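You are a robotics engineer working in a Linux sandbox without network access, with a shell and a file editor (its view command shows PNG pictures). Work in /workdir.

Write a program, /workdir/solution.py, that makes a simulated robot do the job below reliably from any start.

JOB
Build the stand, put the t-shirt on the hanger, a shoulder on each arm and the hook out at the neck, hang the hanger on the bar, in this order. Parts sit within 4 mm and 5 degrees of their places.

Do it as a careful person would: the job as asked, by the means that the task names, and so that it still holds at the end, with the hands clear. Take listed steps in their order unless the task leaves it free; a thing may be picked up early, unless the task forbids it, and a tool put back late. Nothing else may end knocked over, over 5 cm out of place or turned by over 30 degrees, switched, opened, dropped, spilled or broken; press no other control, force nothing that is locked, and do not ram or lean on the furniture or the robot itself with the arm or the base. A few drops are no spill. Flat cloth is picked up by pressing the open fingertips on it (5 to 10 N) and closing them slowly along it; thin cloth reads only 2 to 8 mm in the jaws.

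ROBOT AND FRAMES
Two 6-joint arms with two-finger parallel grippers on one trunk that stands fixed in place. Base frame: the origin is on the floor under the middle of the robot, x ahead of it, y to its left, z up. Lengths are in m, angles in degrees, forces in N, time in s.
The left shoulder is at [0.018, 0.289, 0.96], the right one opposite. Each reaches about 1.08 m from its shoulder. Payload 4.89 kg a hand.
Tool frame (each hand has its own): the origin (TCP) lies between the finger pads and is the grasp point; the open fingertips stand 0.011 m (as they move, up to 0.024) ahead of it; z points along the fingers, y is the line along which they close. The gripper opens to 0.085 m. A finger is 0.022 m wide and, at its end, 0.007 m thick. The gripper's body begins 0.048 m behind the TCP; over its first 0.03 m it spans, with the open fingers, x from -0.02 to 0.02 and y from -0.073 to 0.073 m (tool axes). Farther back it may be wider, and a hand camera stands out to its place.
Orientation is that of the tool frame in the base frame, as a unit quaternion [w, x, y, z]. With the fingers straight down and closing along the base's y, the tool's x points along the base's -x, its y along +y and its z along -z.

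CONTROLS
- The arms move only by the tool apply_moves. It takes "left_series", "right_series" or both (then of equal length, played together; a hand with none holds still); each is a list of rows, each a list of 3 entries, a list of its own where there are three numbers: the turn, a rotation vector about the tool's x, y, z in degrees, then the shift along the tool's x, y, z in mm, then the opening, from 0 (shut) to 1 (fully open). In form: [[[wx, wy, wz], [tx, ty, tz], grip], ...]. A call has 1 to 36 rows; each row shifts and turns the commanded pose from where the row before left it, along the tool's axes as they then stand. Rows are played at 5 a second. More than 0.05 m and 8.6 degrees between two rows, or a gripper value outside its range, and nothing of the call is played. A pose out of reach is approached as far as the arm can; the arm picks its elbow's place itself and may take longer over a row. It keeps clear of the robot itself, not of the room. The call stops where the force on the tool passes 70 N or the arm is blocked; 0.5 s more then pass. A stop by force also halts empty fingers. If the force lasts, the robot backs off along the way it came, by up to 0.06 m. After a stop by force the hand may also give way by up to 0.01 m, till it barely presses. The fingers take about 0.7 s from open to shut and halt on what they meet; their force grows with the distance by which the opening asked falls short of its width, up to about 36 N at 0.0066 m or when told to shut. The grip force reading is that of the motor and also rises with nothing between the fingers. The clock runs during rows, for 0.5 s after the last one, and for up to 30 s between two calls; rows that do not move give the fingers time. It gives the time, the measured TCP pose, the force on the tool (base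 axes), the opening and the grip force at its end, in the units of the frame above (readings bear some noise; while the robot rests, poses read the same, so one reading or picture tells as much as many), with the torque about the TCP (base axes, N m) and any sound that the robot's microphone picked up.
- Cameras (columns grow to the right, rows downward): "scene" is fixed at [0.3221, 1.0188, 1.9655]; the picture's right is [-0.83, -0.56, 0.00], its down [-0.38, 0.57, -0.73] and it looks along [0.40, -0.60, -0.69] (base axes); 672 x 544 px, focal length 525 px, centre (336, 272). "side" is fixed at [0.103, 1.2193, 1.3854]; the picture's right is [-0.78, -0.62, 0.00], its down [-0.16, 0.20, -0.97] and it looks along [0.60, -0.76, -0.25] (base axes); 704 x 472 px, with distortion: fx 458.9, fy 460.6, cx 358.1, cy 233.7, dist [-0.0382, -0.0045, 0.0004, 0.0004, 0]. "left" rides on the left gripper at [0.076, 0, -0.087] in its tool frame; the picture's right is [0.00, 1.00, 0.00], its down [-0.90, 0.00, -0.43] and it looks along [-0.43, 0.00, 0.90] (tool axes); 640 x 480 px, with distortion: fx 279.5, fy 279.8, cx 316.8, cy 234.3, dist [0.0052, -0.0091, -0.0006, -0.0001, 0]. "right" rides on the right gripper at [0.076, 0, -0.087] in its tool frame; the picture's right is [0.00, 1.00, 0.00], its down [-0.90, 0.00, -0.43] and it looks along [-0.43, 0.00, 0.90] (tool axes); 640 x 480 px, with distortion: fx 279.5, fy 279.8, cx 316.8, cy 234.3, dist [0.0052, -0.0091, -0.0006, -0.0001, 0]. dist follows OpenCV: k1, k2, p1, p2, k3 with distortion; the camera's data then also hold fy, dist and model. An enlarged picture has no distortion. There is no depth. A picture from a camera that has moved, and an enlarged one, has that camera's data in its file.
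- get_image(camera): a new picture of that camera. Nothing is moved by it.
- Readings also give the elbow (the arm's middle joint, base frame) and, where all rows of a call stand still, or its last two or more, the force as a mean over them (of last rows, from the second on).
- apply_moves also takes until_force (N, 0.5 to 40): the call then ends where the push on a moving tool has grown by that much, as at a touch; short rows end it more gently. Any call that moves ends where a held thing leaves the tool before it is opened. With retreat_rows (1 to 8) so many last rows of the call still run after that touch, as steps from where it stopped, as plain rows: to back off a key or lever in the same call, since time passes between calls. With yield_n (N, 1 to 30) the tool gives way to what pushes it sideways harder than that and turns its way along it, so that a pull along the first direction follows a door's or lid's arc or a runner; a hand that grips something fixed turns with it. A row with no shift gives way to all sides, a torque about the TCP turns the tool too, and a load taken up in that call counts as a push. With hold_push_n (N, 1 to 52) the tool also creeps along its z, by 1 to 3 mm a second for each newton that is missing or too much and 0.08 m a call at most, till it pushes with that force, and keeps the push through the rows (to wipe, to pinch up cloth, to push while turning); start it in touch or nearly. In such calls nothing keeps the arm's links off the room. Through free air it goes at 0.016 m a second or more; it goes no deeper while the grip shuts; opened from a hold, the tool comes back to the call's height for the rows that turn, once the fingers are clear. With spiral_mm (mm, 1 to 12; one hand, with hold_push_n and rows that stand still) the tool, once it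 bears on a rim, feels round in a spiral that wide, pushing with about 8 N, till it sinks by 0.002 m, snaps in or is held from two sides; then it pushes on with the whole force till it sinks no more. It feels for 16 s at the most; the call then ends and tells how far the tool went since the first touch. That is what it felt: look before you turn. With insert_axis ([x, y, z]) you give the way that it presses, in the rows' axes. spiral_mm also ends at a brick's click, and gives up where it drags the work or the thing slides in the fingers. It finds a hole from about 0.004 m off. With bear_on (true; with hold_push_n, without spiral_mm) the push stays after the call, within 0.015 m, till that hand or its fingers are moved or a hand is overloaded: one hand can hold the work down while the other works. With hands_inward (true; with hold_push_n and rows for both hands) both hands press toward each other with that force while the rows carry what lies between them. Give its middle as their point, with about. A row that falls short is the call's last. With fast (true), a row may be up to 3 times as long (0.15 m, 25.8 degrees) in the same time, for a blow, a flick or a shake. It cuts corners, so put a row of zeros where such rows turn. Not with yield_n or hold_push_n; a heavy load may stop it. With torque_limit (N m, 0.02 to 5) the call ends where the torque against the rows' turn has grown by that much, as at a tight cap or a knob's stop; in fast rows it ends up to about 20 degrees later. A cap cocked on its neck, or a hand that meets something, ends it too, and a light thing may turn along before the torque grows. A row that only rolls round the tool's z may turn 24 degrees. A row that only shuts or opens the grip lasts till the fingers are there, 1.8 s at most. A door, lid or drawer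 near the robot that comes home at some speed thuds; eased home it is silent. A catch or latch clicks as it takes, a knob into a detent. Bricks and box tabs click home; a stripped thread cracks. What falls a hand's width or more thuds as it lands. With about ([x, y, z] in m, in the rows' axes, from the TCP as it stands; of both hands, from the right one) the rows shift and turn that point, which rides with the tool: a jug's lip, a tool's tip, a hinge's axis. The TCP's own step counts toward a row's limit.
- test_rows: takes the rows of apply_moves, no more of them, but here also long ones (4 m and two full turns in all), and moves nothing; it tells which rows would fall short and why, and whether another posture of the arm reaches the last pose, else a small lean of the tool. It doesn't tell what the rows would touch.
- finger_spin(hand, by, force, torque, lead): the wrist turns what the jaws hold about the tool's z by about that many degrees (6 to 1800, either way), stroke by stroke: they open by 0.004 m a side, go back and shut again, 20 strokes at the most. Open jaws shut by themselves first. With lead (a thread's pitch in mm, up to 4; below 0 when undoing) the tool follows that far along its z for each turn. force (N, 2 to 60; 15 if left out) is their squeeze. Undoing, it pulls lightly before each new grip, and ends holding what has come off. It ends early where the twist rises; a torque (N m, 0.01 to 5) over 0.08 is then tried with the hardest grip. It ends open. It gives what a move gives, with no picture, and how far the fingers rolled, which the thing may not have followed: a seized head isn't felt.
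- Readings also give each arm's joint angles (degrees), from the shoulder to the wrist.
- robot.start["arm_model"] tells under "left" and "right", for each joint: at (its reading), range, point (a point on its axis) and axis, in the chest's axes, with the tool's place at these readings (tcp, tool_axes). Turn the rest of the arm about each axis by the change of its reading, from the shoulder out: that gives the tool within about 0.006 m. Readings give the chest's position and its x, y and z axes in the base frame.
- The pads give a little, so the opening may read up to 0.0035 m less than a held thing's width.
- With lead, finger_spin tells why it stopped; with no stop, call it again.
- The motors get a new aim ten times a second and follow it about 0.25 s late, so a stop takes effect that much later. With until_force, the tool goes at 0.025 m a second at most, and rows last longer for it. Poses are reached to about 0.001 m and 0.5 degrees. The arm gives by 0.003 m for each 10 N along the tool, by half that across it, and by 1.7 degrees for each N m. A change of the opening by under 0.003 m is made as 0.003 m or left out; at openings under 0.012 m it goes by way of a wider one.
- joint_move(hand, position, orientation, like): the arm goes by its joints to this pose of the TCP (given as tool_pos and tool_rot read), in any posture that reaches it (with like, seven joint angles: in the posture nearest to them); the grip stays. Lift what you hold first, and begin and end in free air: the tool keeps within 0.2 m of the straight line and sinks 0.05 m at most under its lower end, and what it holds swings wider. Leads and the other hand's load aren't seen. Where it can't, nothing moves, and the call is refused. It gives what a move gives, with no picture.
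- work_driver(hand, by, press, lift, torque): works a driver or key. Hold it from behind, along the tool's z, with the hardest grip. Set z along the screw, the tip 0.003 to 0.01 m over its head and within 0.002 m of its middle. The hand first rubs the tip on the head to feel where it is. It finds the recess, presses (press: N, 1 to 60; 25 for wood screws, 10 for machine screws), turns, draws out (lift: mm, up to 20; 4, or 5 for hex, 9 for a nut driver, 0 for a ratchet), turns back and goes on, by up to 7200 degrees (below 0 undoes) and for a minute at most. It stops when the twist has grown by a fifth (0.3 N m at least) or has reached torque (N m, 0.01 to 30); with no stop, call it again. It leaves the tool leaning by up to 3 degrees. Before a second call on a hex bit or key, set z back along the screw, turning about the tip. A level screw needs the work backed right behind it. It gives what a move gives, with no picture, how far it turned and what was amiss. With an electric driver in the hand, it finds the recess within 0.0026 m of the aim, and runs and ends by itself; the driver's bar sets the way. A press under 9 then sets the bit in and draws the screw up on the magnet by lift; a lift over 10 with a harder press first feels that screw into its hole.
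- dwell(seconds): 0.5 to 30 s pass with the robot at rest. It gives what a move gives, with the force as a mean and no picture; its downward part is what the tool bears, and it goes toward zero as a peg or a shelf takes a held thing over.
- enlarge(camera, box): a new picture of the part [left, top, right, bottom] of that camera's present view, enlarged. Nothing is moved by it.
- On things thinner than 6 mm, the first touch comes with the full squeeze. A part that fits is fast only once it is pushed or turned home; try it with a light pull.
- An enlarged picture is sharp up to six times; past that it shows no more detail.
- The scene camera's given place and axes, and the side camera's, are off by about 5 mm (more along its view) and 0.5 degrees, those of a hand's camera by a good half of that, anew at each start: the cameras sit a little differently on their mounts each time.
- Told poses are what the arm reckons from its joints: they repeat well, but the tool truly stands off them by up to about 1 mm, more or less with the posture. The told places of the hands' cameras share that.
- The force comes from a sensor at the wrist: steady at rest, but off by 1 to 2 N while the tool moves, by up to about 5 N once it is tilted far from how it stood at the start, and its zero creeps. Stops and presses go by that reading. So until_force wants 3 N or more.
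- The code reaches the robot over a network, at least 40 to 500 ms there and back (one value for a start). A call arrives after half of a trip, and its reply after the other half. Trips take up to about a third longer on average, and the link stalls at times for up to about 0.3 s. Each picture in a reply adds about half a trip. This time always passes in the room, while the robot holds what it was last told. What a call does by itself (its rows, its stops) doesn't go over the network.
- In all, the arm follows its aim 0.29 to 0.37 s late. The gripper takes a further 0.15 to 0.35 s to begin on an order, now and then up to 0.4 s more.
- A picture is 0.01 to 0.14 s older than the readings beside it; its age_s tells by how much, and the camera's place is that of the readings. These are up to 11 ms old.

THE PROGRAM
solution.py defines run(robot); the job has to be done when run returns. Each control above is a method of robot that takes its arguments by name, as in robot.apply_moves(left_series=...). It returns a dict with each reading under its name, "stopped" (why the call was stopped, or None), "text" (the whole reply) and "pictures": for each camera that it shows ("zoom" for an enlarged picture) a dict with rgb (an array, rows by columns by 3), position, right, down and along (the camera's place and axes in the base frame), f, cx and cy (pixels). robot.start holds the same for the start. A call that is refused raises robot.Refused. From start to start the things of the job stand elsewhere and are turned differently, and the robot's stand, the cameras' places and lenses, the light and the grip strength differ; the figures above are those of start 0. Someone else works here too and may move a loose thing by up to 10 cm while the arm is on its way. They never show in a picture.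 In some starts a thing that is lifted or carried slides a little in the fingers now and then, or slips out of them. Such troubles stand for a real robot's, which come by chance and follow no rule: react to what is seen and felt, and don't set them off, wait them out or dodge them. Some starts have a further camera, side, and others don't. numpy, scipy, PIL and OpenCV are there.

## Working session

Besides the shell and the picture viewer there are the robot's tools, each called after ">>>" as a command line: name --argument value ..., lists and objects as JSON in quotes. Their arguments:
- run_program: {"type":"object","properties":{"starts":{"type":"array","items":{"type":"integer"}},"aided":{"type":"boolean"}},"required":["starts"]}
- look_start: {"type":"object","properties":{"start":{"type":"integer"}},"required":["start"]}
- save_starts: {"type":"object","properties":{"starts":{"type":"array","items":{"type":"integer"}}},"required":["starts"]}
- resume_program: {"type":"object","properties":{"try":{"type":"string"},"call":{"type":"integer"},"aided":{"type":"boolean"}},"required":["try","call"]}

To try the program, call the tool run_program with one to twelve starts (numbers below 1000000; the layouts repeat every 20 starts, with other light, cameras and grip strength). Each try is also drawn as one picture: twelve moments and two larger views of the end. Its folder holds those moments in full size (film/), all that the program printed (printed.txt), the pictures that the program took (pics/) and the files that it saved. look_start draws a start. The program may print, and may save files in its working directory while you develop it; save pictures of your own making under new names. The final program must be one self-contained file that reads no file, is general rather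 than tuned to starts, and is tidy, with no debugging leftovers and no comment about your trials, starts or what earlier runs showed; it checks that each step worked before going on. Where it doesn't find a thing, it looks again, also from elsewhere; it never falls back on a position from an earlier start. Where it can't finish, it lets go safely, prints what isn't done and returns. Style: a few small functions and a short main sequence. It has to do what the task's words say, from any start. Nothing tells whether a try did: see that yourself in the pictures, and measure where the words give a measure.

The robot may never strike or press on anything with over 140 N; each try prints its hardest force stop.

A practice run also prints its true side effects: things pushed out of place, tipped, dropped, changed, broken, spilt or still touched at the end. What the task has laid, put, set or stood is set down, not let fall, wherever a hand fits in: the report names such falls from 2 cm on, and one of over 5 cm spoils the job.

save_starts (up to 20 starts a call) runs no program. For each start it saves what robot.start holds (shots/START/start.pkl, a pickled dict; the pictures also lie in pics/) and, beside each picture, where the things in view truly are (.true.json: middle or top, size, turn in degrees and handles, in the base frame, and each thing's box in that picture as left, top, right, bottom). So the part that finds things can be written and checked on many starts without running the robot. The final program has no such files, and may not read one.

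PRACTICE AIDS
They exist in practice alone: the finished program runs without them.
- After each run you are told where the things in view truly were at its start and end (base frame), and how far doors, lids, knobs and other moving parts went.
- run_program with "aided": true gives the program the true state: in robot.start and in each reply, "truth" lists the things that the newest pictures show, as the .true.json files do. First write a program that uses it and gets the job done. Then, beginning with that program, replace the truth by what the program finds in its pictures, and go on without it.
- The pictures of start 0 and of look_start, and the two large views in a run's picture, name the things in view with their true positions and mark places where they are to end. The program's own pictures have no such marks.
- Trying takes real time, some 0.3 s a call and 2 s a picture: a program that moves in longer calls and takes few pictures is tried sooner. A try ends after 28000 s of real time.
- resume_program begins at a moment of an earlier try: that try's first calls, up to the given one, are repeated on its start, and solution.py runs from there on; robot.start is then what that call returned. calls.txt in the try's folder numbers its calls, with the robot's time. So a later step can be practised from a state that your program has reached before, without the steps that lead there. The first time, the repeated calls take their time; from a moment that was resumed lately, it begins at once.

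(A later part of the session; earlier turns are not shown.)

View /workdir/dev/scenes0.png

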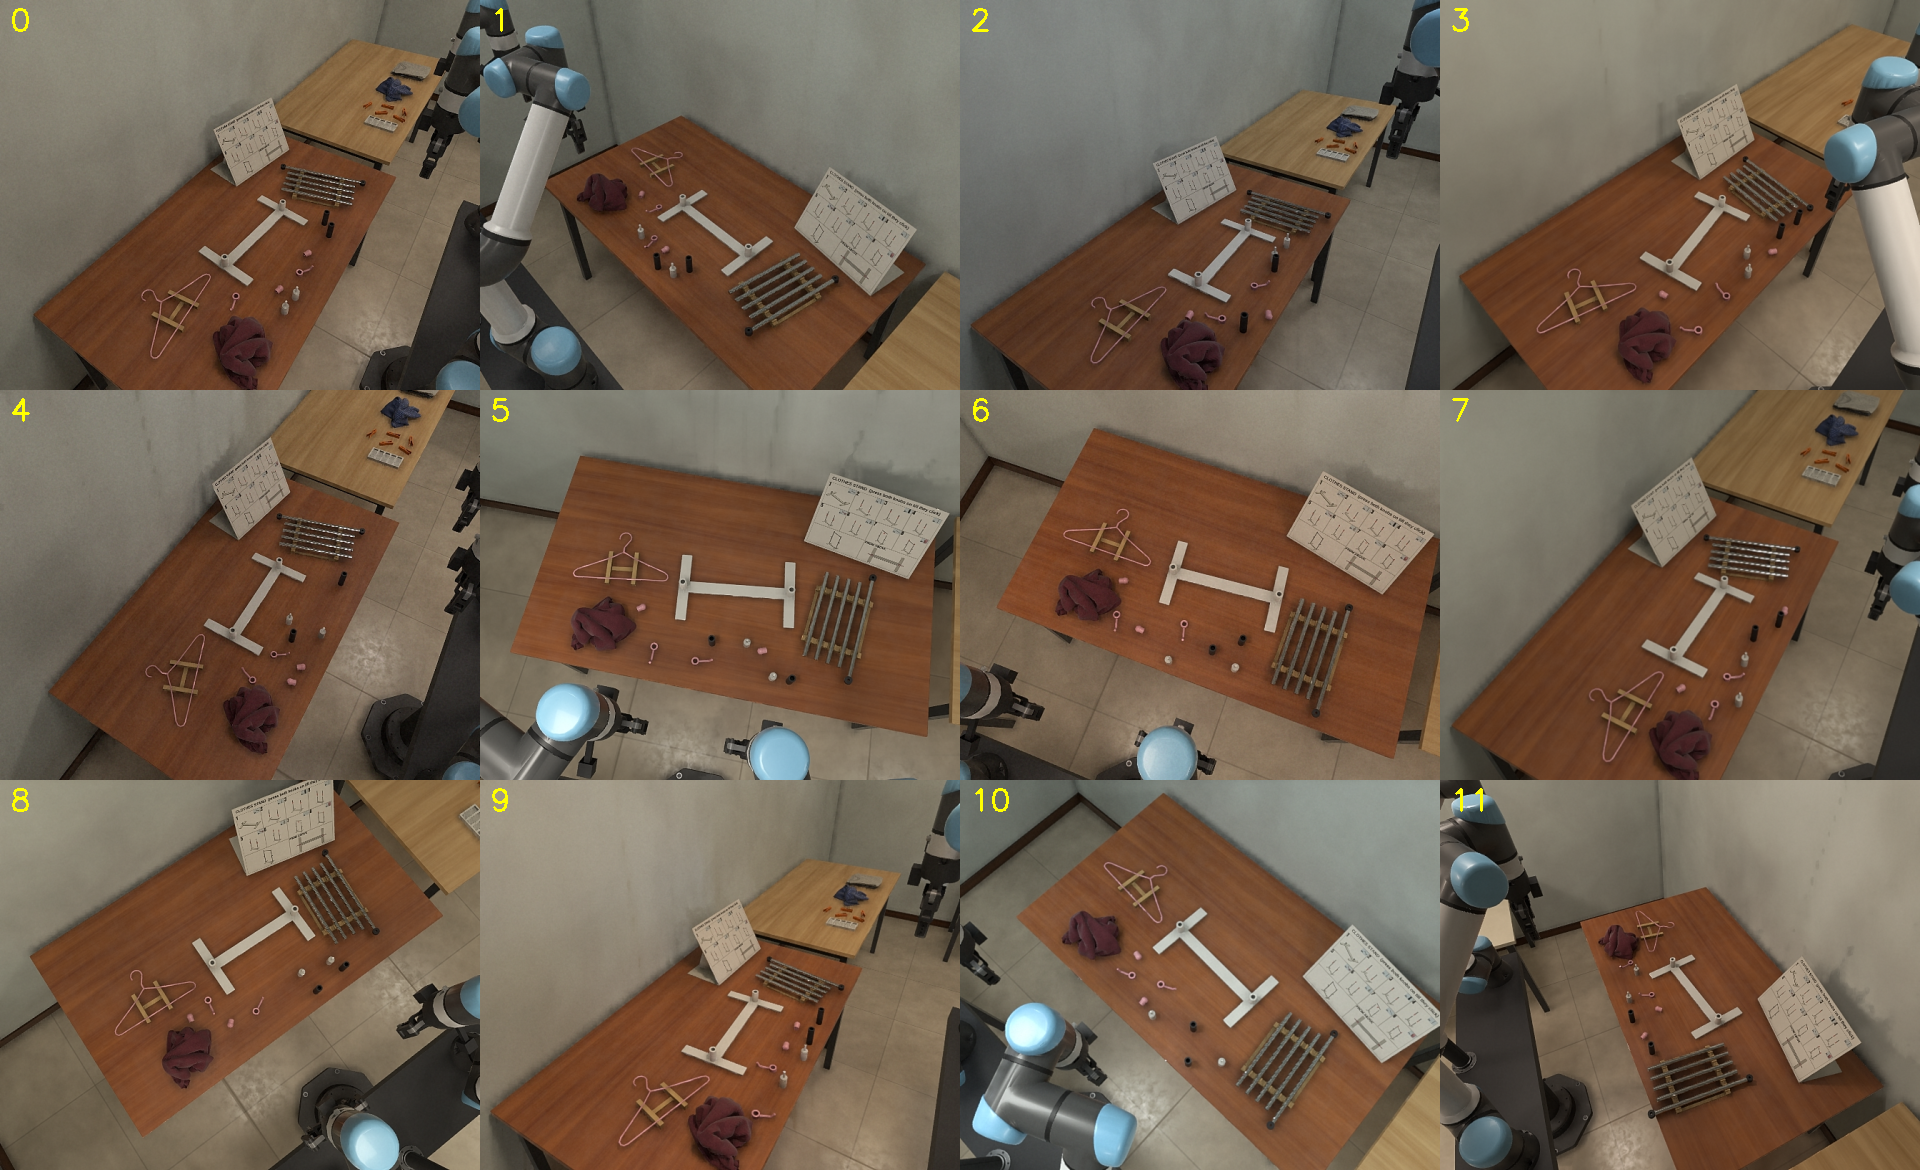

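View /workdir/dev/scenes1.png

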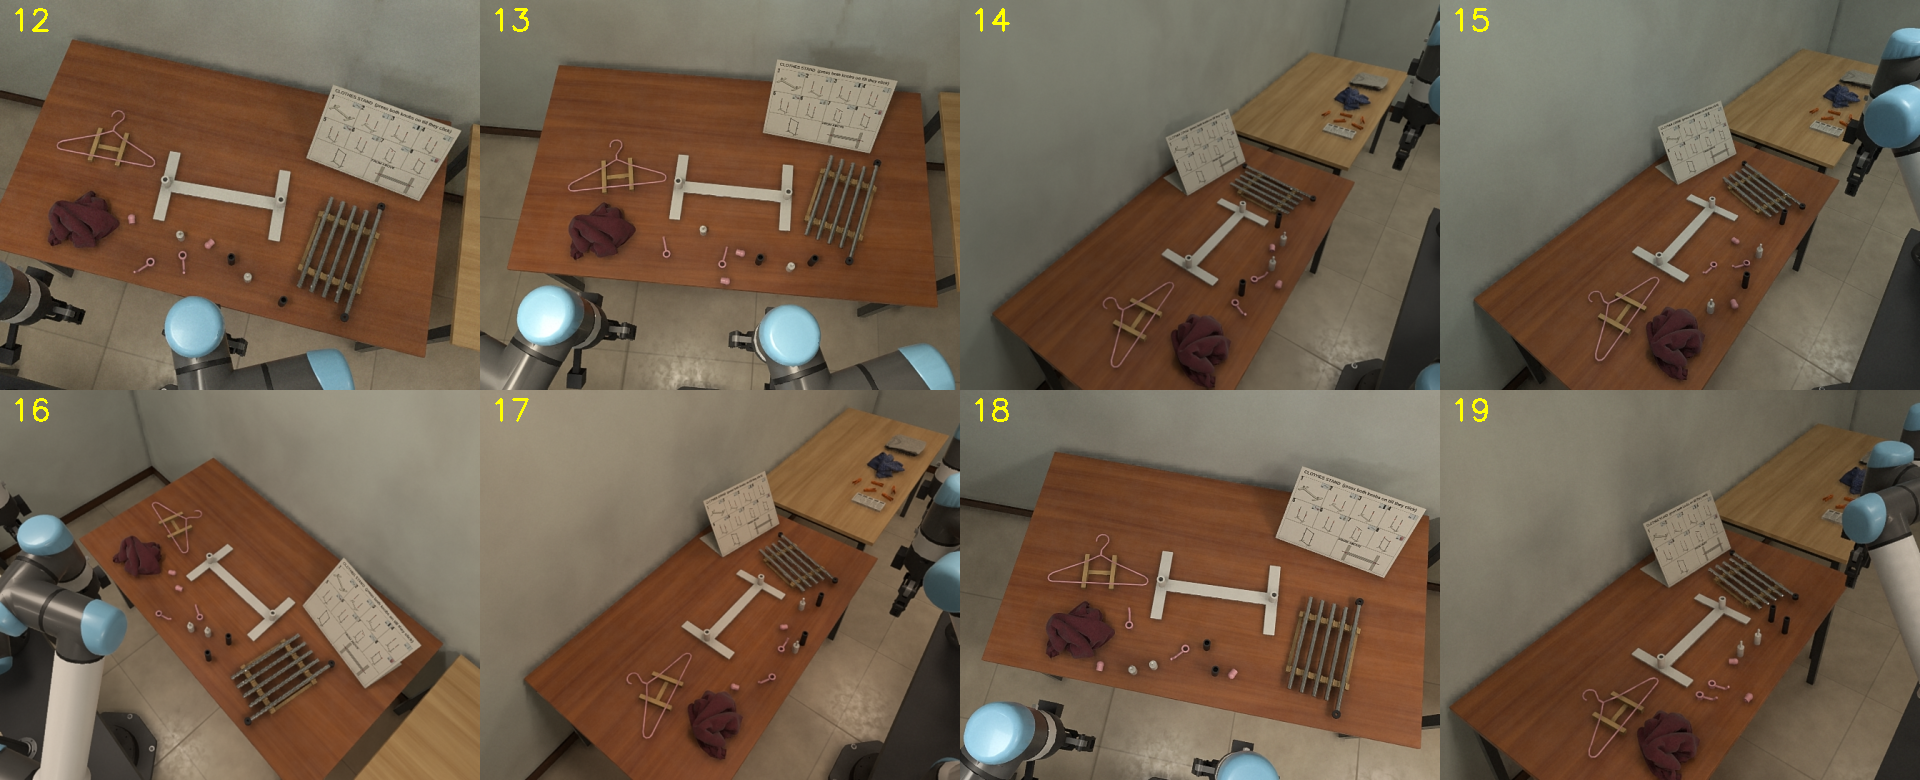

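```bash
cd /workdir; cat > solution.py <<'E'
import numpy as np, cv2, time
def run(robot):
    t=time.time()
    r=robot.enlarge(camera='scene', box=[395,75,590,215])
    print(r['text']); print({k:(v if k!='rgb' else v.shape) for k,v in r['pictures']['zoom'].items()})
    r=robot.enlarge(camera='scene', box=[395,75,500,155])
    r=robot.enlarge(camera='scene', box=[480,85,590,165])
    r=robot.enlarge(camera='scene', box=[395,130,500,210])
    r=robot.enlarge(camera='scene', box=[470,135,580,215])
    print({k:(v if k!='rgb' else v.shape) for k,v in r['pictures']['zoom'].items()})
    r=robot.apply_moves(left_series=[[[0,0,0],[0,0,10],1]]*3)
    print(r['text']); print(r.keys(), r['pictures'].keys())
    r=robot.test_rows(left_series=[[[0,0,0],[-900,0,10],1]])
    print(r)
    print(robot.start.get('truth'))
    print(dir(robot))
E
```

```text
(no output)
```

>>> run_program --starts '[13]' --aided true

```text
start 13: the program ran to its end; ended at 2 s after 7 calls; force stops 0; side effects: none; picture: runs/002_start13/film.png
truly, at the start (base frame, m): rail base middle [0.927, -0.067, 0.751], turned -91.0 degrees; steel tube middle [0.936, -0.385, 0.746], turned -106.0 degrees; steel tube middle [0.913, -0.466, 0.746], turned -106.0 degrees; tube joiner middle [0.685, -0.362, 0.758], turned -106.0 degrees; side hook middle [0.693, 0.154, 0.731], turned 17.0 degrees; post head middle [0.763, 0.026, 0.756], turned 8.0 degrees; steel tube middle [0.925, -0.425, 0.746], turned -106.0 degrees; steel tube middle [0.902, -0.506, 0.746], turned -106.0 degrees; tube joiner middle [0.672, -0.178, 0.758], turned -143.0 degrees; side hook middle [0.675, -0.056, 0.731], turned -11.0 degrees; post head middle [0.659, -0.288, 0.756], turned 102.0 degrees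; top bar middle [0.89, -0.546, 0.746], turned -16.0 degrees; end knob middle [0.594, -0.068, 0.732], turned 83.0 degrees; end knob middle [0.696, -0.113, 0.732], turned 77.0 degrees; t-shirt middle [0.729, 0.39, 0.755], its own corners (two of the hem, then the upper outer ends) [[0.696, 0.373, 0.734], [0.662, 0.402, 0.721], [0.707, 0.345, 0.721], [0.642, 0.457, 0.721]], the middle of its top edge [0.771, 0.405, 0.722], 15% lying open; hanger middle [0.999, 0.378, 0.742], turned -78.0 degrees
truly, at the end (base frame, m): rail base middle [0.927, -0.067, 0.751], turned -91.0 degrees; steel tube middle [0.936, -0.385, 0.746], turned -106.0 degrees; steel tube middle [0.913, -0.466, 0.746], turned -106.0 degrees; tube joiner middle [0.685, -0.362, 0.758], turned -106.0 degrees; side hook middle [0.693, 0.154, 0.731], turned 17.0 degrees; post head middle [0.763, 0.026, 0.756], turned 8.0 degrees; steel tube middle [0.925, -0.425, 0.746], turned -106.0 degrees; steel tube middle [0.902, -0.506, 0.746], turned -106.0 degrees; tube joiner middle [0.672, -0.178, 0.758], turned -143.0 degrees; side hook middle [0.675, -0.056, 0.731], turned -11.0 degrees; post head middle [0.659, -0.288, 0.756], turned 102.0 degrees; top bar middle [0.89, -0.546, 0.746], turned -16.0 degrees; end knob middle [0.594, -0.068, 0.732], turned 83.0 degrees; end knob middle [0.696, -0.113, 0.732], turned 77.0 degrees; t-shirt middle [0.729, 0.39, 0.755], its own corners (two of the hem, then the upper outer ends) [[0.696, 0.373, 0.734], [0.662, 0.402, 0.721], [0.707, 0.345, 0.721], [0.642, 0.457, 0.721]], the middle of its top edge [0.771, 0.405, 0.722], 15% lying open; hanger middle [0.999, 0.378, 0.742], turned -78.0 degrees
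ntre': [0.685, -0.362, 0.758], 'size': [0.025, 0.025, 0.076], 'yaw': -106.0, 'tilt': 0, 'foot_top_z': [0.72, 0.796]}, {'name': 'side hook', 'centre': [0.693, 0.154, 0.731], 'size': [0.077, 0.027, 0.023], 'yaw': 17.0, 'tilt': 2, 'foot_top_z': [0.718, 0.743]}, {'name': 'post head', 'centre': [0.763, 0.026, 0.756], 'size': [0.025, 0.025, 0.072], 'yaw': 8.0, 'tilt': 0, 'foot_top_z': [0.72, 0.792]}, {'name': 'steel tube', 'centre': [0.925, -0.425, 0.746], 'size': [0.016, 0.016, 0.335], 'yaw': -106.0, 'tilt': 90, 'foot_top_z': [0.737, 0.755]}, {'name': 'steel tube', 'centre': [0.902, -0.506, 0.746], 'size': [0.016, 0.016, 0.335], 'yaw': -106.0, 'tilt': 90, 'foot_top_z': [0.737, 0.755]}, {'name': 'tube joiner', 'centre': [0.672, -0.178, 0.758], 'size': [0.025, 0.025, 0.076], 'yaw': -143.0, 'tilt': 0, 'foot_top_z': [0.72, 0.796]}, {'name': 'side hook', 'centre': [0.675, -0.056, 0.731], 'size': [0.077, 0.027, 0.023], 'yaw': -11.0, 'tilt': 2, 'foot_top_z': [0.718, 0.743]}, {'name': 'post head', 'centre': [0.659, -0.288, 0.756], 'size': [0.025, 0.025, 0.072], 'yaw': 102.0, 'tilt': 0, 'foot_top_z': [0.72, 0.792]}, {'name': 'top bar', 'centre': [0.89, -0.546, 0.746], 'size': [0.427, 0.027, 0.016], 'yaw': -16.0, 'tilt': 8, 'foot_top_z': [0.736, 0.756]}, {'name': 'end knob', 'centre': [0.594, -0.068, 0.732], 'size': [0.025, 0.025, 0.032], 'yaw': 83.0, 'tilt': 85, 'foot_top_z': [0.718, 0.746]}, {'name': 'end knob', 'centre': [0.696, -0.113, 0.732], 'size': [0.025, 0.025, 0.032], 'yaw': 77.0, 'tilt': 85, 'foot_top_z': [0.718, 0.746]}, {'name': 't-shirt', 'centre': [0.729, 0.39, 0.755], 'corners': [[0.632, 0.483, 0.734], [0.636, 0.366, 0.745], [0.748, 0.27, 0.723], [0.838, 0.407, 0.723]], 'top_z': 0.824, 'own_corners': [[0.696, 0.373, 0.734], [0.662, 0.402, 0.721], [0.707, 0.345, 0.721],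 [0.642, 0.457, 0.721]], 'lies_open': 0.15, 'neck': [0.771, 0.405, 0.722]}, {'name': 'hanger', 'centre': [0.999, 0.378, 0.742], 'size': [0.367, 0.005, 0.198], 'yaw': -78.0, 'tilt': 90, 'foot_top_z': [0.74, 0.745]}]
['Refused', '__class__', '__copy__', '__deepcopy__', '__delattr__', '__dict__', '__dir__', '__doc__', '__eq__', '__firstlineno__', '__format__', '__ge__', '__getattr__', '__getattribute__', '__getstate__', '__gt__', '__hash__', '__init__', '__init_subclass__', '__le__', '__lt__', '__module__', '__ne__', '__new__', '__reduce__', '__reduce_ex__', '__repr__', '__setattr__', '__sizeof__', '__static_attributes__', '__str__', '__subclasshook__', '__weakref__', '_answer', '_n', 'start']
```

```bash
cd /workdir; ls -R runs; cat runs/002_start13/calls.txt; cut -c1-600 runs/002_start13/printed.txt
```

```text
runs:
002_start13

runs/002_start13:
calls.txt
film
film.png
pics
printed.txt
solution.py

runs/002_start13/film:
00_0s.png
01_0s.png
02_0s.png
03_0s.png
04_0s.png
05_0s.png
06_2s.png
07_2s.png
08_2s.png
09_2s.png
10_2s.png
11_2s.png

runs/002_start13/pics:
000_left.json
000_left.png
000_right.json
000_right.png
000_scene.json
000_scene.png
000_side.json
000_side.png
001_zoom.json
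001_zoom.png
002_zoom.json
002_zoom.png
003_zoom.json
003_zoom.png
004_zoom.json
004_zoom.png
005_zoom.json
005_zoom.png
1 0.1 s enlarge
2 0.1 s enlarge
3 0.2 s enlarge
4 0.3 s enlarge
5 0.4 s enlarge
6 1.7 s apply_moves
7 1.7 s test_rows
3.45 times; it has an f, cx and cy of its own
{'position': array([ 0.2973, -0.0616,  2.3134]), 'right': array([ 0.0833, -0.9965,  0.    ]), 'down': array([-0.9309, -0.0778, -0.357 ]), 'along': array([ 0.3557,  0.0297, -0.9341]), 'f': 2209.9, 'cx': -203.3, 'cy': 709.7, 'age_s': 0.075, 'rgb': (544, 672, 3)}
{'position': array([ 0.2973, -0.0616,  2.3134]), 'right': array([ 0.0833, -0.9965,  0.    ]), 'down': array([-0.9309, -0.0778, -0.357 ]), 'along': array([ 0.3557,  0.0297, -0.9341]), 'f': 3917.6, 'cx': -818.6, 'cy': 864.6, 'age_s': 0.082, 'rgb': (544, 672, 3)}
clock: 1.7
left_tool_pos: [0.353, 0.1606, 1.3887]
left_tool_rot: [0.0, 0.0, 1.0, 0.0]
left_force: [-0.1, -0.3, 0.7]
left_torque: [0.05, -0.02, 0.0]
left_finger_gap: 0.0853
left_grip_force: 0.0
left_joint angles: [21.5, -4.9, 0.0, 55.8, 50.8, 90.0, 21.4]
left_elbow: [0.0239, 0.4269, 1.383]
right_tool_pos: [0.356, -0.1545, 1.4194]
right_tool_rot: [0.0, 0.0, 1.0, 0.0]
right_force: [-0.2, 0.1, -0.2]
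right_torque: [-0.03, -0.02, 0.0]
right_finger_gap: 0.0853
right_grip_force: 0.0
right_joint angles: [22.2, -0.5, 0.0, 45.7, 45.2, 90.0, 22.3]
right_elbow: [0.0539, -0.4151, 1.385]
left joints allow a turn about the tool's z of: [190.0, -150.0]
chest position: [0.0, -0.0, 0.96]
chest axes: [[1.0, 0.0, 0.0], [0.0, 1.0, 0.0], [0.0, 0.0, 1.0]]
dict_keys(['stopped', 'text', 'clock', 'left_tool_pos', 'left_tool_rot', 'left_force', 'left_torque', 'left_finger_gap', 'left_grip_force', 'left_joint angles', 'left_elbow', 'right_tool_pos', 'right_tool_rot', 'right_force', 'right_torque', 'right_finger_gap', 'right_grip_force', 'right_joint angles', 'right_elbow', "left joints allow a turn about the tool's z of", 'chest position', 'chest axes', 'truth', 'pictures']) dict_keys([])
{'stopped': None, 'text': 'left hand would fall short: row 1 (row 1: joint 3 at its end (1 is at the shoulder); short by 0.664 m and 0.0 degrees; no clear posture reaches the last pose from here)', 'left hand would fall short': 'row 1 (row 1: joint 3 at its end (1 is at the shoulder); short by 0.664 m and 0.0 degrees; no clear posture reaches the last pose from here)', 'truth': [{'name': 'rail base', 'centre': [0.927, -0.067, 0.751], 'size': [0.44, 0.26, 0.062], 'yaw': -91.0, 'tilt': 0, 'foot_top_z': [0.72, 0.782]}, {'name': 'steel tube', 'centre': [0.936, -0.385, 0.746], 'size': [0.016, 0.016
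[{'name': 'rail base', 'centre': [0.927, -0.067, 0.751], 'size': [0.44, 0.26, 0.062], 'yaw': -91.0, 'tilt': 0, 'foot_top_z': [0.72, 0.782]}, {'name': 'steel tube', 'centre': [0.936, -0.385, 0.746], 'size': [0.016, 0.016, 0.335], 'yaw': -106.0, 'tilt': 90, 'foot_top_z': [0.737, 0.755]}, {'name': 'steel tube', 'centre': [0.913, -0.466, 0.746], 'size': [0.016, 0.016, 0.335], 'yaw': -106.0, 'tilt': 90, 'foot_top_z': [0.737, 0.755]}, {'name': 'tube joiner', 'centre': [0.685, -0.362, 0.758], 'size': [0.025, 0.025, 0.076], 'yaw': -106.0, 'tilt': 0, 'foot_top_z': [0.72, 0.796]}, {'name': 'side hook', 
['Refused', '__class__', '__copy__', '__deepcopy__', '__delattr__', '__dict__', '__dir__', '__doc__', '__eq__', '__firstlineno__', '__format__', '__ge__', '__getattr__', '__getattribute__', '__getstate__', '__gt__', '__hash__', '__init__', '__init_subclass__', '__le__', '__lt__', '__module__', '__ne__', '__new__', '__reduce__', '__reduce_ex__', '__repr__', '__setattr__', '__sizeof__', '__static_attributes__', '__str__', '__subclasshook__', '__weakref__', '_answer', '_n', 'start']
```

View /workdir/runs/002_start13/pics/001_zoom.png

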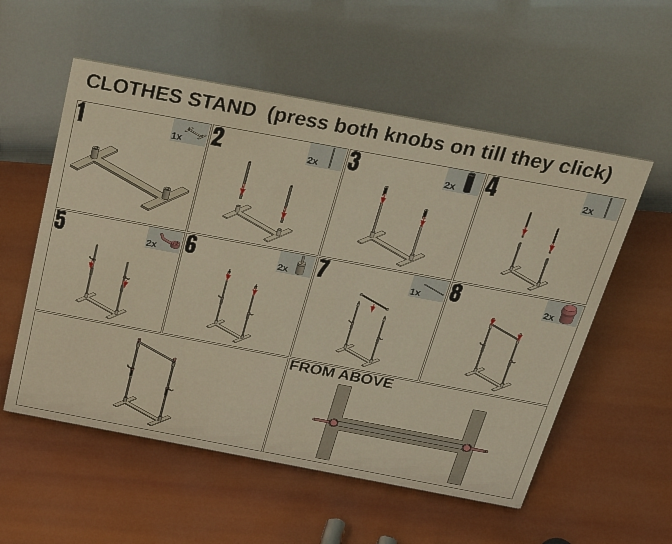

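View /workdir/runs/002_start13/film.png

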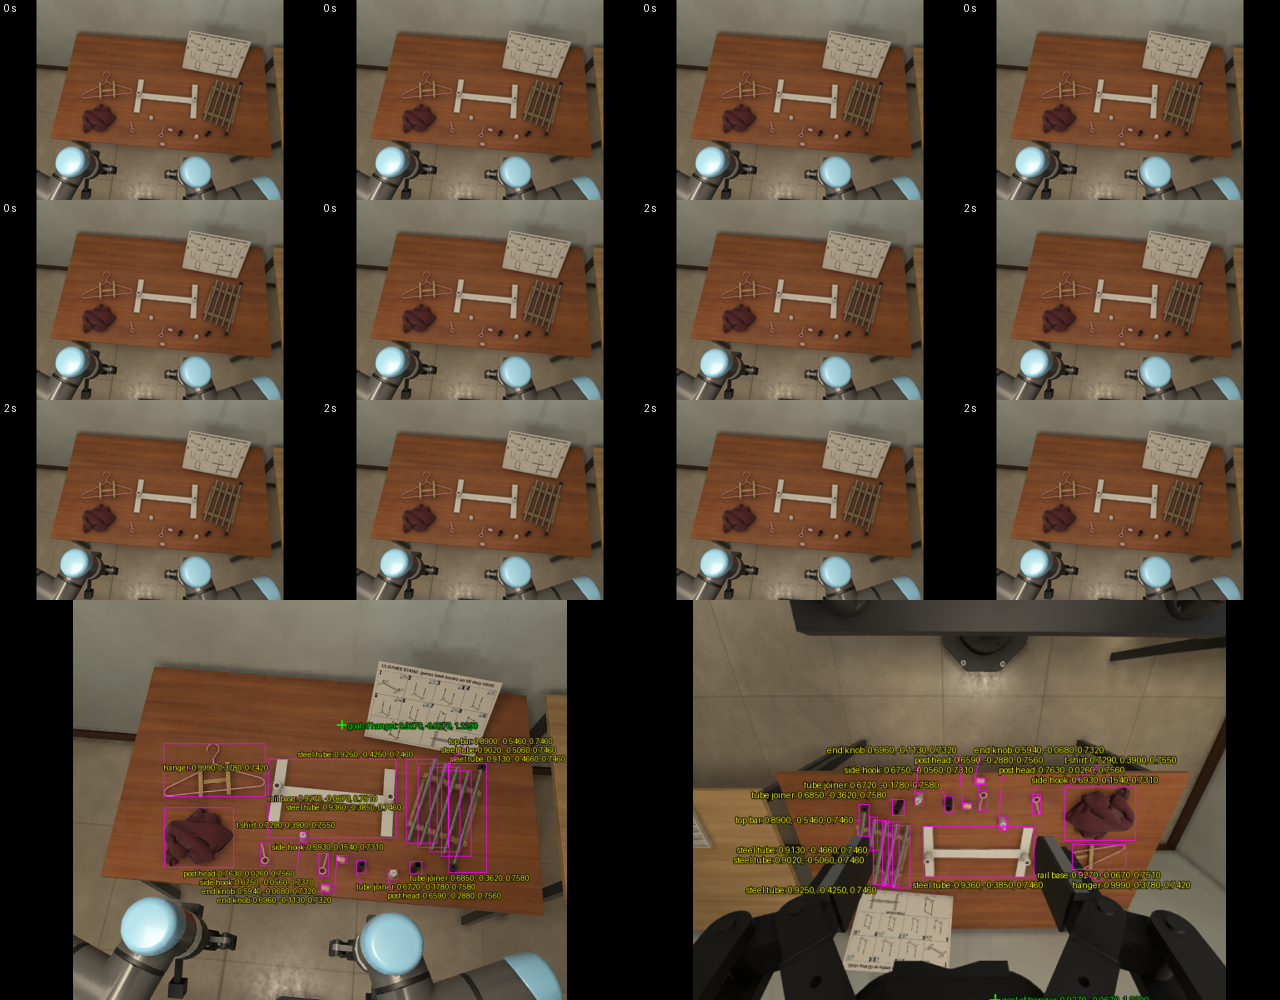

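```bash
cd /workdir; mkdir -p src; cat > src/a_core.py <<'E'
import numpy as np
import cv2
from scipy import ndimage, optimize
from scipy.spatial.transform import Rotation

HANDS = ('left', 'right')
OTHER = {'left': 'right', 'right': 'left'}
SIDE = {'left': 1, 'right': -1}
X, Y, Z = np.eye(3)
SPAN = 0.085


class Failed(Exception):
    """A step did not work."""


def unit(v):
    return np.asarray(v, float) / np.linalg.norm(v)


def turn(axis, degrees):
    return Rotation.from_rotvec(unit(axis) * np.radians(degrees)).as_matrix()


def frame(p, R=np.eye(3)):
    T = np.eye(4)
    T[:3, :3], T[:3, 3] = R, p
    return T


def aim(p, along, camera_side):
    """Tool pose at p with the fingers along `along` and the camera toward `camera_side`."""
    z = unit(along)
    y = unit(np.cross(z, camera_side))
    return frame(p, np.column_stack([np.cross(y, z), y, z]))


def tool(p, yaw=0.0, lean=0.0, roll=0.0):
    """Tool pose: fingers down, leaned by `lean` toward the heading `yaw`, rolled about themselves."""
    return frame(p, turn(Z, yaw) @ turn(Y, 180 - lean) @ turn(Z, roll))


def shifted(T, d):
    return frame(T[:3, 3] + d, T[:3, :3])


def heading(degrees):
    return np.array([np.cos(np.radians(degrees)), np.sin(np.radians(degrees)), 0.0])


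def yaw_of(v):
    return float(np.degrees(np.arctan2(v[1], v[0])))


def wrap(degrees, period=360):
    return (degrees + period / 2) % period - period / 2


def angle_between(A, B):
    return float(np.degrees(Rotation.from_matrix(A[:3, :3].T @ B[:3, :3]).magnitude()))


def blend(A, B, s):
    w = Rotation.from_matrix(A[:3, :3].T @ B[:3, :3]).as_rotvec()
    return frame(A[:3, 3] + s * (B[:3, 3] - A[:3, 3]), A[:3, :3] @ Rotation.from_rotvec(w * s).as_matrix())


def steps_between(A, B, step, swing):
    return max(1, int(np.ceil(max(np.linalg.norm(B[:3, 3] - A[:3, 3]) / step, angle_between(A, B) / swing))))


def rows_of(start, poses, grip):
    rows = []
    for k, T in enumerate(poses):
        D = np.linalg.inv(start) @ T
        rows.append([np.degrees(Rotation.from_matrix(D[:3, :3]).as_rotvec()).tolist(), (D[:3, 3] * 1000).tolist(),
                     float(grip[k] if np.ndim(grip) else grip)])
        start = T
    return rows


class Rig:
    def __init__(self, robot):
        self.robot = robot
        self.now = dict(robot.start)
        self.grip = {h: (1.0 if self.now[h + '_finger_gap'] > 0.08 else 0.0 if self.now[h + '_grip_force'] > 5 else self.now[h + '_finger_gap'] / SPAN) for h in HANDS}

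    def call(self, name, **args):
        reply = getattr(self.robot, name)(**args)
        self.now.update(reply)
        return reply

    def pose(self, hand):
        w, x, y, z = self.now[hand + '_tool_rot']
        return frame(self.now[hand + '_tool_pos'], Rotation.from_quat([x, y, z, w]).as_matrix())

    def gap(self, hand):
        return self.now[hand + '_finger_gap']

    def force(self, hand):
        return np.array(self.now[hand + '_force'])

    def joints(self, hand):
        return np.delete(np.array(self.now[hand + '_joint angles']), 2)

    def play(self, paths, grips=None, **options):
        """Plays equally long lists of poses; returns why it was stopped, or None."""
        self.grip.update(grips or {})
        rows = {h: rows_of(self.pose(h), path, self.grip[h]) for h, path in paths.items()}
        for h in paths:
            self.grip[h] = rows[h][-1][2]
        count = len(next(iter(rows.values())))
        for k in range(0, count, 36):
            reply = self.call('apply_moves', **{h + '_series': r[k:k + 36] for h, r in rows.items()}, **options)
            if reply['stopped']:
                return reply['stopped']
        return None

    def move(self, step=0.04, swing=8.0, rest=0, grips=None, options=None, **goals):
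        """Straight moves through one pose or a list of poses for each hand named."""
        goals = {h: (g if isinstance(g, list) else [g]) for h, g in goals.items()}
        at = {h: self.pose(h) for h in goals}
        paths = {h: [] for h in goals}
        for k in range(len(next(iter(goals.values())))):
            n = max(steps_between(at[h], goals[h][k], step, swing) for h in goals)
            for h in goals:
                paths[h] += [blend(at[h], goals[h][k], (i + 1) / n) for i in range(n)]
                at[h] = goals[h][k]
        for h in goals:
            paths[h] += [at[h]] * rest
        return self.play(paths, grips, **(options or {}))

    def go(self, hand, goal, **args):
        return self.move(**{hand: goal}, **args)

    def jaws(self, hand, opening, rows=3):
        self.play({hand: [self.pose(hand)] * rows}, {hand: opening})
        return self.gap(hand)

    def picture(self, camera, box=None):
        if box is None:
            return self.call('get_image', camera=camera)['pictures'][camera]
        return self.call('enlarge', camera=camera, box=[int(v) for v in box])['pictures']['zoom']
E
cat > dev/kin.py <<'E'
import sys; sys.path.insert(0,'/workdir/src')
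from a_core import *
import pickle
st=pickle.load(open('/workdir/shots/0/start.pkl','rb'))
for h in HANDS:
    m=st['arm_model'][h]
    idx=[0,1,3,4,5,6]
    at=np.array(m['at'])[idx]; P=np.array(m['point'])[idx]; A=np.array(m['axis'])[idx]
    # zero config
    T=np.eye(4); 
    for i in range(6):
        p=T[:3,:3]@P[i]+T[:3,3]; a=T[:3,:3]@A[i]
        print(h,i,p.round(4),a.round(4))
        R=turn(A[i],-at[i]); T=T@frame(P[i]-R@P[i],R)
    print(T@frame(m['tcp'],np.array(m['tool_axes']).T))
E
python3 dev/kin.py
cat > build.sh <<'E'
#!/bin/bash
# usage: build.sh exp.py  -> solution.py = src/*.py + exp
cd /workdir; cat src/[a-y]_*.py > solution.py; echo >> solution.py; echo >> solution.py; cat "$@" >> solution.py; python3 -m py_compile solution.py
E
chmod +x build.sh; mkdir -p exp
```

```text
left 0 [0.06 0.42 0.  ] [ 0.  0. -1.]
left 1 [0.06   0.2821 0.    ] [1.e-04 1.e+00 0.e+00]
left 2 [0.06  0.413 0.425] [ 1.e-04  1.e+00 -0.e+00]
left 3 [0.06  0.413 0.817] [-1.e-04 -1.e+00 -0.e+00]
left 4 [0.06  0.286 0.817] [ 1.e+00 -1.e-04 -1.e-04]
left 5 [0.1601 0.186  0.8169] [1.e-04 1.e+00 1.e-04]
[[-1.00000012e+00 -6.74954595e-05 -1.07509611e-04  1.59994402e-01]
 [ 1.07564985e-04  6.85438351e-05 -1.00000009e+00  4.40397415e-02]
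 [ 6.74228362e-05 -1.00000006e+00 -6.86565809e-05  8.16904026e-01]
 [ 0.00000000e+00  0.00000000e+00  0.00000000e+00  1.00000000e+00]]
right 0 [ 0.06 -0.42  0.  ] [0. 0. 1.]
right 1 [ 0.06  -0.282  0.   ] [0. 1. 0.]
right 2 [ 0.06  -0.413  0.425] [0. 1. 0.]
right 3 [ 0.06  -0.413  0.817] [-0. -1.  0.]
right 4 [ 0.06  -0.286  0.817] [-1.e+00  0.e+00 -1.e-04]
right 5 [ 0.1599 -0.186   0.817 ] [0.e+00 1.e+00 1.e-04]
[[-9.99999997e-01 -1.24205768e-04  1.74399269e-05  1.59952341e-01]
 [ 1.74999610e-05 -8.08023920e-05  1.00000012e+00 -4.39064254e-02]
 [-1.24204339e-04  1.00000012e+00  8.08045584e-05  8.17031202e-01]
 [ 0.00000000e+00  0.00000000e+00  0.00000000e+00  1.00000000e+00]]
```

```bash
cd /workdir; cat > src/b_kin.py <<'E'


# ---------------------------------------------------------------- the arms

SHOULDER = np.array([0.06, 0.42, 0.96])
UPPER, FORE, OFFSET, WRIST, HAND_LENGTH = 0.425, 0.392, 0.134, 0.1, 0.242
TOOL_AT_ZERO = np.array([[-1.0, 0, 0], [0, 0, -1], [0, -1, 0]])
LIMITS = np.array([[-170, 170], [-95, 112], [2, 164], [-66, 273], [-170, 170], [-175, 175]], float)
MIRROR = np.diag([1.0, -1, 1, 1])


def rot(k, degrees):
    c, s = np.cos(np.radians(degrees)), np.sin(np.radians(degrees))
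    i, j = (k + 1) % 3, (k + 2) % 3
    R = np.eye(3)
    R[i, i], R[i, j], R[j, i], R[j, j] = c, -s, s, c
    return R


def links(hand, q):
    """Tool pose and the corner points of the arm for six joint angles."""
    R1 = rot(2, -q[0])
    R2 = R1 @ rot(1, q[1])
    R3 = R2 @ rot(1, q[2])
    R4 = R3 @ rot(1, -q[3])
    R = R4 @ rot(0, q[4]) @ rot(1, q[5]) @ TOOL_AT_ZERO
    out = R1[:, 1]
    elbow = SHOULDER + UPPER * R2[:, 2]
    fore = elbow + FORE * R3[:, 2]
    knee = fore - OFFSET * out
    wrist = knee + WRIST * R4[:, 0]
    T = frame(wrist + HAND_LENGTH * R[:, 2], R)
    points = np.array([SHOULDER - 0.138 * out, elbow - 0.138 * out, elbow - 0.007 * out, fore - 0.007 * out, knee, wrist])
    return (T, points) if hand == 'left' else (MIRROR @ T @ MIRROR, points * [1, -1, 1])


def joints_for(hand, T, flip=1):
    """Joint angles that reach T with the elbow up, or None; `flip` picks the wrist's side."""
    T = T if hand == 'left' else MIRROR @ T @ MIRROR
    w = T[:3, 3] - HAND_LENGTH * T[:3, 2] - SHOULDER
    radius = np.hypot(w[0], w[1])
    if radius < OFFSET + 0.01:
        return None
    swing = np.degrees(np.arctan2(w[1], w[0]) + np.arcsin(OFFSET / radius))
    R1 = rot(2, -swing)
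    w, R = R1 @ w, R1 @ T[:3, :3] @ TOOL_AT_ZERO.T
    q5 = flip * np.degrees(np.arccos(np.clip(R[1, 1], -1, 1)))
    pitch = np.arctan2(flip * R[0, 1], flip * R[2, 1])
    q6 = np.degrees(np.arctan2(flip * R[1, 0], -flip * R[1, 2]))
    x, z = w[0] - WRIST * np.cos(pitch), w[2] + WRIST * np.sin(pitch)
    c = (x * x + z * z - UPPER ** 2 - FORE ** 2) / (2 * UPPER * FORE)
    if abs(c) > 1:
        return None
    q3 = np.arccos(c)
    q2 = np.arctan2(x, z) - np.arctan2(FORE * np.sin(q3), UPPER + FORE * np.cos(q3))
    q4 = wrap(np.degrees(q2 + q3 - pitch) - 103.5) + 103.5
    return np.array([-swing, np.degrees(q2), np.degrees(q3), q4, q5, q6])
E
cat > dev/t1.py <<'E'
exec(open('/workdir/src/a_core.py').read()+open('/workdir/src/b_kin.py').read())
import pickle
st=pickle.load(open('/workdir/shots/0/start.pkl','rb'))
class Rb: start=st
g=Rig(Rb)
for h in HANDS:
    print(g.joints(h), joints_for(h,g.pose(h)), joints_for(h,g.pose(h),-1))
    print(links(h,g.joints(h)))
    print(links(h,joints_for(h,g.pose(h),-1))[0].round(3))
print(tool([0,0,0]).round(2), tool([0,0,0],0,90).round(2))
for name,T in [('low',tool([.9,-.2,.95],20,70)),('low90',tool([.9,-.2,.95],20,90)),('mid',tool([.9,-.2,1.1],20,50)),('top',tool([.93,-.27,1.45],20,90)),('top60',tool([.93,-.27,1.45],20,60)),('top70',tool([.93,-.27,1.45],20,70)),('topfar',tool([.93,.27,1.45],40,90)),('pick',tool([.9,-.4,.75])),('pick',tool([.95,-.4,.75]))]:
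    q=joints_for('right',T); print(name, None if q is None else q.round(0))
E
python3 dev/t1.py
cat > exp/look1.py <<'E'
def view(rig, hand, target, dist, yaw, down, zoom=4):
    """camera at dist from target looking along heading yaw, pitched down by `down`"""
    al = heading(yaw)*np.cos(np.radians(down)) - Z*np.sin(np.radians(down))
    T = tool([0,0,0], yaw, 90-down-25.4+12)
    cam = np.array(target) - dist*al
    T[:3,3] = cam - T[:3,:3]@np.array([0.076,0,-0.087])
    print('q', joints_for(hand,T), 'tcp', T[:3,3])
    t=time.time()
    up = shifted(rig.pose(hand), Z*max(0,1.0-rig.pose(hand)[2,3]))
    s=rig.go(hand,[up,shifted(T,Z*max(0,1.0-T[2,3])),T], rest=1)
    print(s, 'err', (rig.pose(hand)[:3,3]-T[:3,3]).round(4), angle_between(T,rig.pose(hand)), rig.now[hand+'_tool_rot'], time.time()-t)
    p=rig.pic if False else None
    w,h=640/zoom/2,480/zoom/2
    pos=rig.pose(hand)@np.array([0.076,0,-0.087,1]); R=rig.pose(hand)[:3,:3]
    d=R.T@(np.array(target)-pos[:3]); u=316.8+279.5*d[1]/(d@[-.43,0,.903]); v=234.3+279.5*(d@[-.903,0,-.43])/(d@[-.43,0,.903])
    t=time.time()
    rig.picture(hand,[u-w,v-h,u+w,v+h]); print('pic',time.time()-t)
import time
def run(robot):
    rig=Rig(robot)
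    th=robot.start['truth']
    get=lambda n:[t['centre'] for t in th if t['name']==n]
    rig.picture('scene')
    view(rig,'right',get('tube joiner')[0],.2,0,88,5)
    view(rig,'right',get('tube joiner')[0],.25,0,45,4)
    view(rig,'right',get('post head')[1],.2,0,88,5)
    view(rig,'right',get('post head')[1],.25,0,45,4)
    view(rig,'right',get('end knob')[1],.2,0,88,6)
    view(rig,'right',get('end knob')[1],.25,60,45,6)
    view(rig,'right',get('end knob')[0],.25,60,45,6)
    view(rig,'right',get('side hook')[1],.2,0,88,4)
    view(rig,'right',get('side hook')[1],.25,60,45,5)
    view(rig,'right',[0.924,-0.267,0.77],.22,0,85,5)
    view(rig,'right',[0.924,-0.267,0.77],.25,0,45,4)
    view(rig,'right',[0.70,-0.49,0.746],.22,0,85,4)
    view(rig,'right',[0.75,-0.46,0.746],.3,0,45,2)
    view(rig,'right',[0.88,-0.46,0.746],.35,0,75,1.2)
    view(rig,'left',get('hanger')[0],.35,0,65,1.5)
    view(rig,'left',get('t-shirt')[0],.35,0,88,2)
    rig.picture('left'); rig.picture('scene'); rig.picture('side')
E
./build.sh exp/look1.py
```

```text
[17.7 -5.6 50.3 44.8 90.  17.7] [17.73071761 -5.59437483 50.40006714 44.80569231 90.         17.73071761] None
(array([[-9.99998618e-01,  4.41147728e-07,  1.66270711e-03,
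         3.38096513e-01],
       [-4.41147728e-07,  9.99999859e-01, -5.30637525e-04,
         1.90589513e-01],
       [-1.66270711e-03, -5.30637525e-04, -9.99998477e-01,
         1.41977994e+00],
       [ 0.00000000e+00,  0.00000000e+00,  0.00000000e+00,
         1.00000000e+00]]), array([[ 0.01804344,  0.28853272,  0.96      ],
       [-0.02146604,  0.3011418 ,  1.38297164],
       [ 0.01836229,  0.42594045,  1.38297164],
       [ 0.28104033,  0.3421092 ,  1.66160504],
       [ 0.24242813,  0.22112119,  1.66160504],
       [ 0.33769414,  0.19071793,  1.66177957]]))
Traceback (most recent call last):
  File "/workdir/dev/t1.py", line 9, in <module>
    print(links(h,joints_for(h,g.pose(h),-1))[0].round(3))
          ~~~~~^^^^^^^^^^^^^^^^^^^^^^^^^^^^^^
  File "<string>", line 165, in links
TypeError: 'NoneType' object is not subscriptable
```

>>> run_program --starts '[13]' --aided true

```text
start 13: the program crashed; ended at 53 s after 29 calls; force stops 0; side effects: none; picture: runs/003_start13/film.png
truly, at the start (base frame, m): rail base middle [0.927, -0.067, 0.751], turned -91.0 degrees; steel tube middle [0.936, -0.385, 0.746], turned -106.0 degrees; steel tube middle [0.913, -0.466, 0.746], turned -106.0 degrees; tube joiner middle [0.685, -0.362, 0.758], turned -106.0 degrees; side hook middle [0.693, 0.154, 0.731], turned 17.0 degrees; post head middle [0.763, 0.026, 0.756], turned 8.0 degrees; steel tube middle [0.925, -0.425, 0.746], turned -106.0 degrees; steel tube middle [0.902, -0.506, 0.746], turned -106.0 degrees; tube joiner middle [0.672, -0.178, 0.758], turned -143.0 degrees; side hook middle [0.675, -0.056, 0.731], turned -11.0 degrees; post head middle [0.659, -0.288, 0.756], turned 102.0 degrees; top bar middle [0.89,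 -0.546, 0.746], turned -16.0 degrees; end knob middle [0.594, -0.068, 0.732], turned 83.0 degrees; end knob middle [0.696, -0.113, 0.732], turned 77.0 degrees; t-shirt middle [0.729, 0.39, 0.755], its own corners (two of the hem, then the upper outer ends) [[0.696, 0.373, 0.734], [0.662, 0.402, 0.721], [0.707, 0.345, 0.721], [0.642, 0.457, 0.721]], the middle of its top edge [0.771, 0.405, 0.722], 15% lying open; hanger middle [0.999, 0.378, 0.742], turned -78.0 degrees
truly, at the end (base frame, m): rail base middle [0.927, -0.067, 0.751], turned -91.0 degrees; steel tube middle [0.936, -0.385, 0.746], turned -106.0 degrees; steel tube middle [0.913, -0.466, 0.746], turned -106.0 degrees; tube joiner middle [0.685, -0.362, 0.758], turned -106.0 degrees; side hook middle [0.693, 0.154, 0.731], turned 17.0 degrees; post head middle [0.763, 0.026, 0.756], turned 8.0 degrees; steel tube middle [0.925, -0.425, 0.746], turned -106.0 degrees; steel tube middle [0.902, -0.506, 0.746], turned -106.0 degrees; tube joiner middle [0.672, -0.178, 0.758], turned -143.0 degrees; side hook middle [0.675, -0.056, 0.731], turned -11.0 degrees; post head middle [0.659, -0.288, 0.756], turned 102.0 degrees; top bar middle [0.89, -0.546, 0.746], turned -16.0 degrees; end knob middle [0.594, -0.068, 0.732], turned 83.0 degrees; end knob middle [0.696, -0.113, 0.732], turned 77.0 degrees; t-shirt middle [0.729, 0.39, 0.755], its own corners (two of the hem, then the upper outer ends) [[0.696, 0.373, 0.734], [0.662, 0.402, 0.721], [0.707, 0.345, 0.721], [0.642, 0.457, 0.721]], the middle of its top edge [0.771, 0.405, 0.722], 15% lying open; hanger middle [0.999, 0.378, 0.742], turned -78.0 degrees
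pic 0.6716713905334473
q [  6.7860534   26.18355139 112.92666291 159.33410532  65.18761208
 -48.72067535] tcp [ 0.64177066 -0.1135549   0.87349938]
None err [-0.0006  0.0008 -0.0006] 0.36901276059004584 [0.236, -0.481, 0.834, 0.133] 2.7249855995178223
pic 0.48111772537231445
q None tcp [ 0.96730121 -0.267       0.89199383]
None err [-0.0575  0.0265  0.1079] 12.59213715950056 [-0.016, -0.09, 0.995, 0.026] 2.105517625808716
pic 0.4835188388824463
q [  1.61802497  39.0541167   85.76024539 156.40416546  90.84774053
   1.37821603] tcp [ 0.85754133 -0.267       0.91249938]
None err [-0.      0.0003  0.    ] 0.11713166012215853 [0.272, 0.0, 0.962, -0.001] 1.565802812576294
pic 0.4764974117279053
q [-16.25835343  37.66946449  78.84120767 108.44208244  92.34397763
 -16.09301367] tcp [ 0.74330121 -0.49        0.86799383]
None err [ 0.0003 -0.0004 -0.0004] 0.2574958564133224 [-0.073, -0.001, 0.997, 0.002] 2.046596050262451
pic 0.41133785247802734
q [-21.77378963  13.14166088 125.33907866 168.22061783  78.79213926
 -18.78905362] tcp [ 0.64818599 -0.46        0.92385472]
None err [0.0003 0.0003 0.0003] 0.17668876974414827 [0.271, 0.0, 0.962, 0.001] 1.742440938949585
pic 0.496096134185791
q [-12.47620661  44.80596049  48.57631346  94.94451019  89.65438816
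 -12.47149455] tcp [ 0.86781289 -0.46        0.99923   ]
None err [-0.0002  0.0005  0.0006] 0.3465138900907086 [0.016, -0.001, 1.0, -0.002] 1.5428686141967773
Traceback (most recent call last):
  File "solution.py", line 239, in run
    view(rig,'right',[0.88,-0.46,0.746],.35,0,75,1.2)
    ~~~~^^^^^^^^^^^^^^^^^^^^^^^^^^^^^^^^^^^^^^^^^^^^^
  File "solution.py", line 219, in view
    rig.picture(hand,[u-w,v-h,u+w,v+h]); print('pic',time.time()-t)
    ~~~~~~~~~~~^^^^^^^^^^^^^^^^^^^^^^^^
  File "solution.py", line 143, in picture
    return self.call('enlarge', camera=camera, box=[int(v) for v in box])['pictures']['zoom']
           ~~~~~~~~~^^^^^^^^^^^^^^^^^^^^^^^^^^^^^^^^^^^^^^^^^^^^^^^^^^^^^
  File "solution.py", line 89, in call
    reply = getattr(self.robot, name)(**args)
Refused: -26 is not a number from 0 to 480
```

```bash
cd /workdir; cat > dev/mont.py <<'E'
#!/usr/bin/env python3
import sys,cv2,numpy as np,os
out=sys.argv[1]; cols=int(sys.argv[2]); w=int(sys.argv[3]); fs=sys.argv[4:]
h=int(w*0.75)
ims=[]
for f in fs:
    im=cv2.imread(f); s=min(w/im.shape[1],h/im.shape[0])
    im=cv2.resize(im,None,fx=s,fy=s,interpolation=cv2.INTER_AREA)
    c=np.zeros((h,w,3),np.uint8); c[:im.shape[0],:im.shape[1]]=im[:h,:w]
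    cv2.putText(c,os.path.basename(f)[:-4],(4,14),0,0.45,(0,255,255),1)
    ims.append(c)
while len(ims)%cols: ims.append(ims[0]*0)
cv2.imwrite(out,np.vstack([np.hstack(ims[i:i+cols]) for i in range(0,len(ims),cols)]))
E
chmod +x dev/mont.py; dev/mont.py dev/m.png 3 600 runs/003_start13/pics/*zoom.png; ls runs/003_start13/pics/*zoom.png | wc -l
```

```text
13
```

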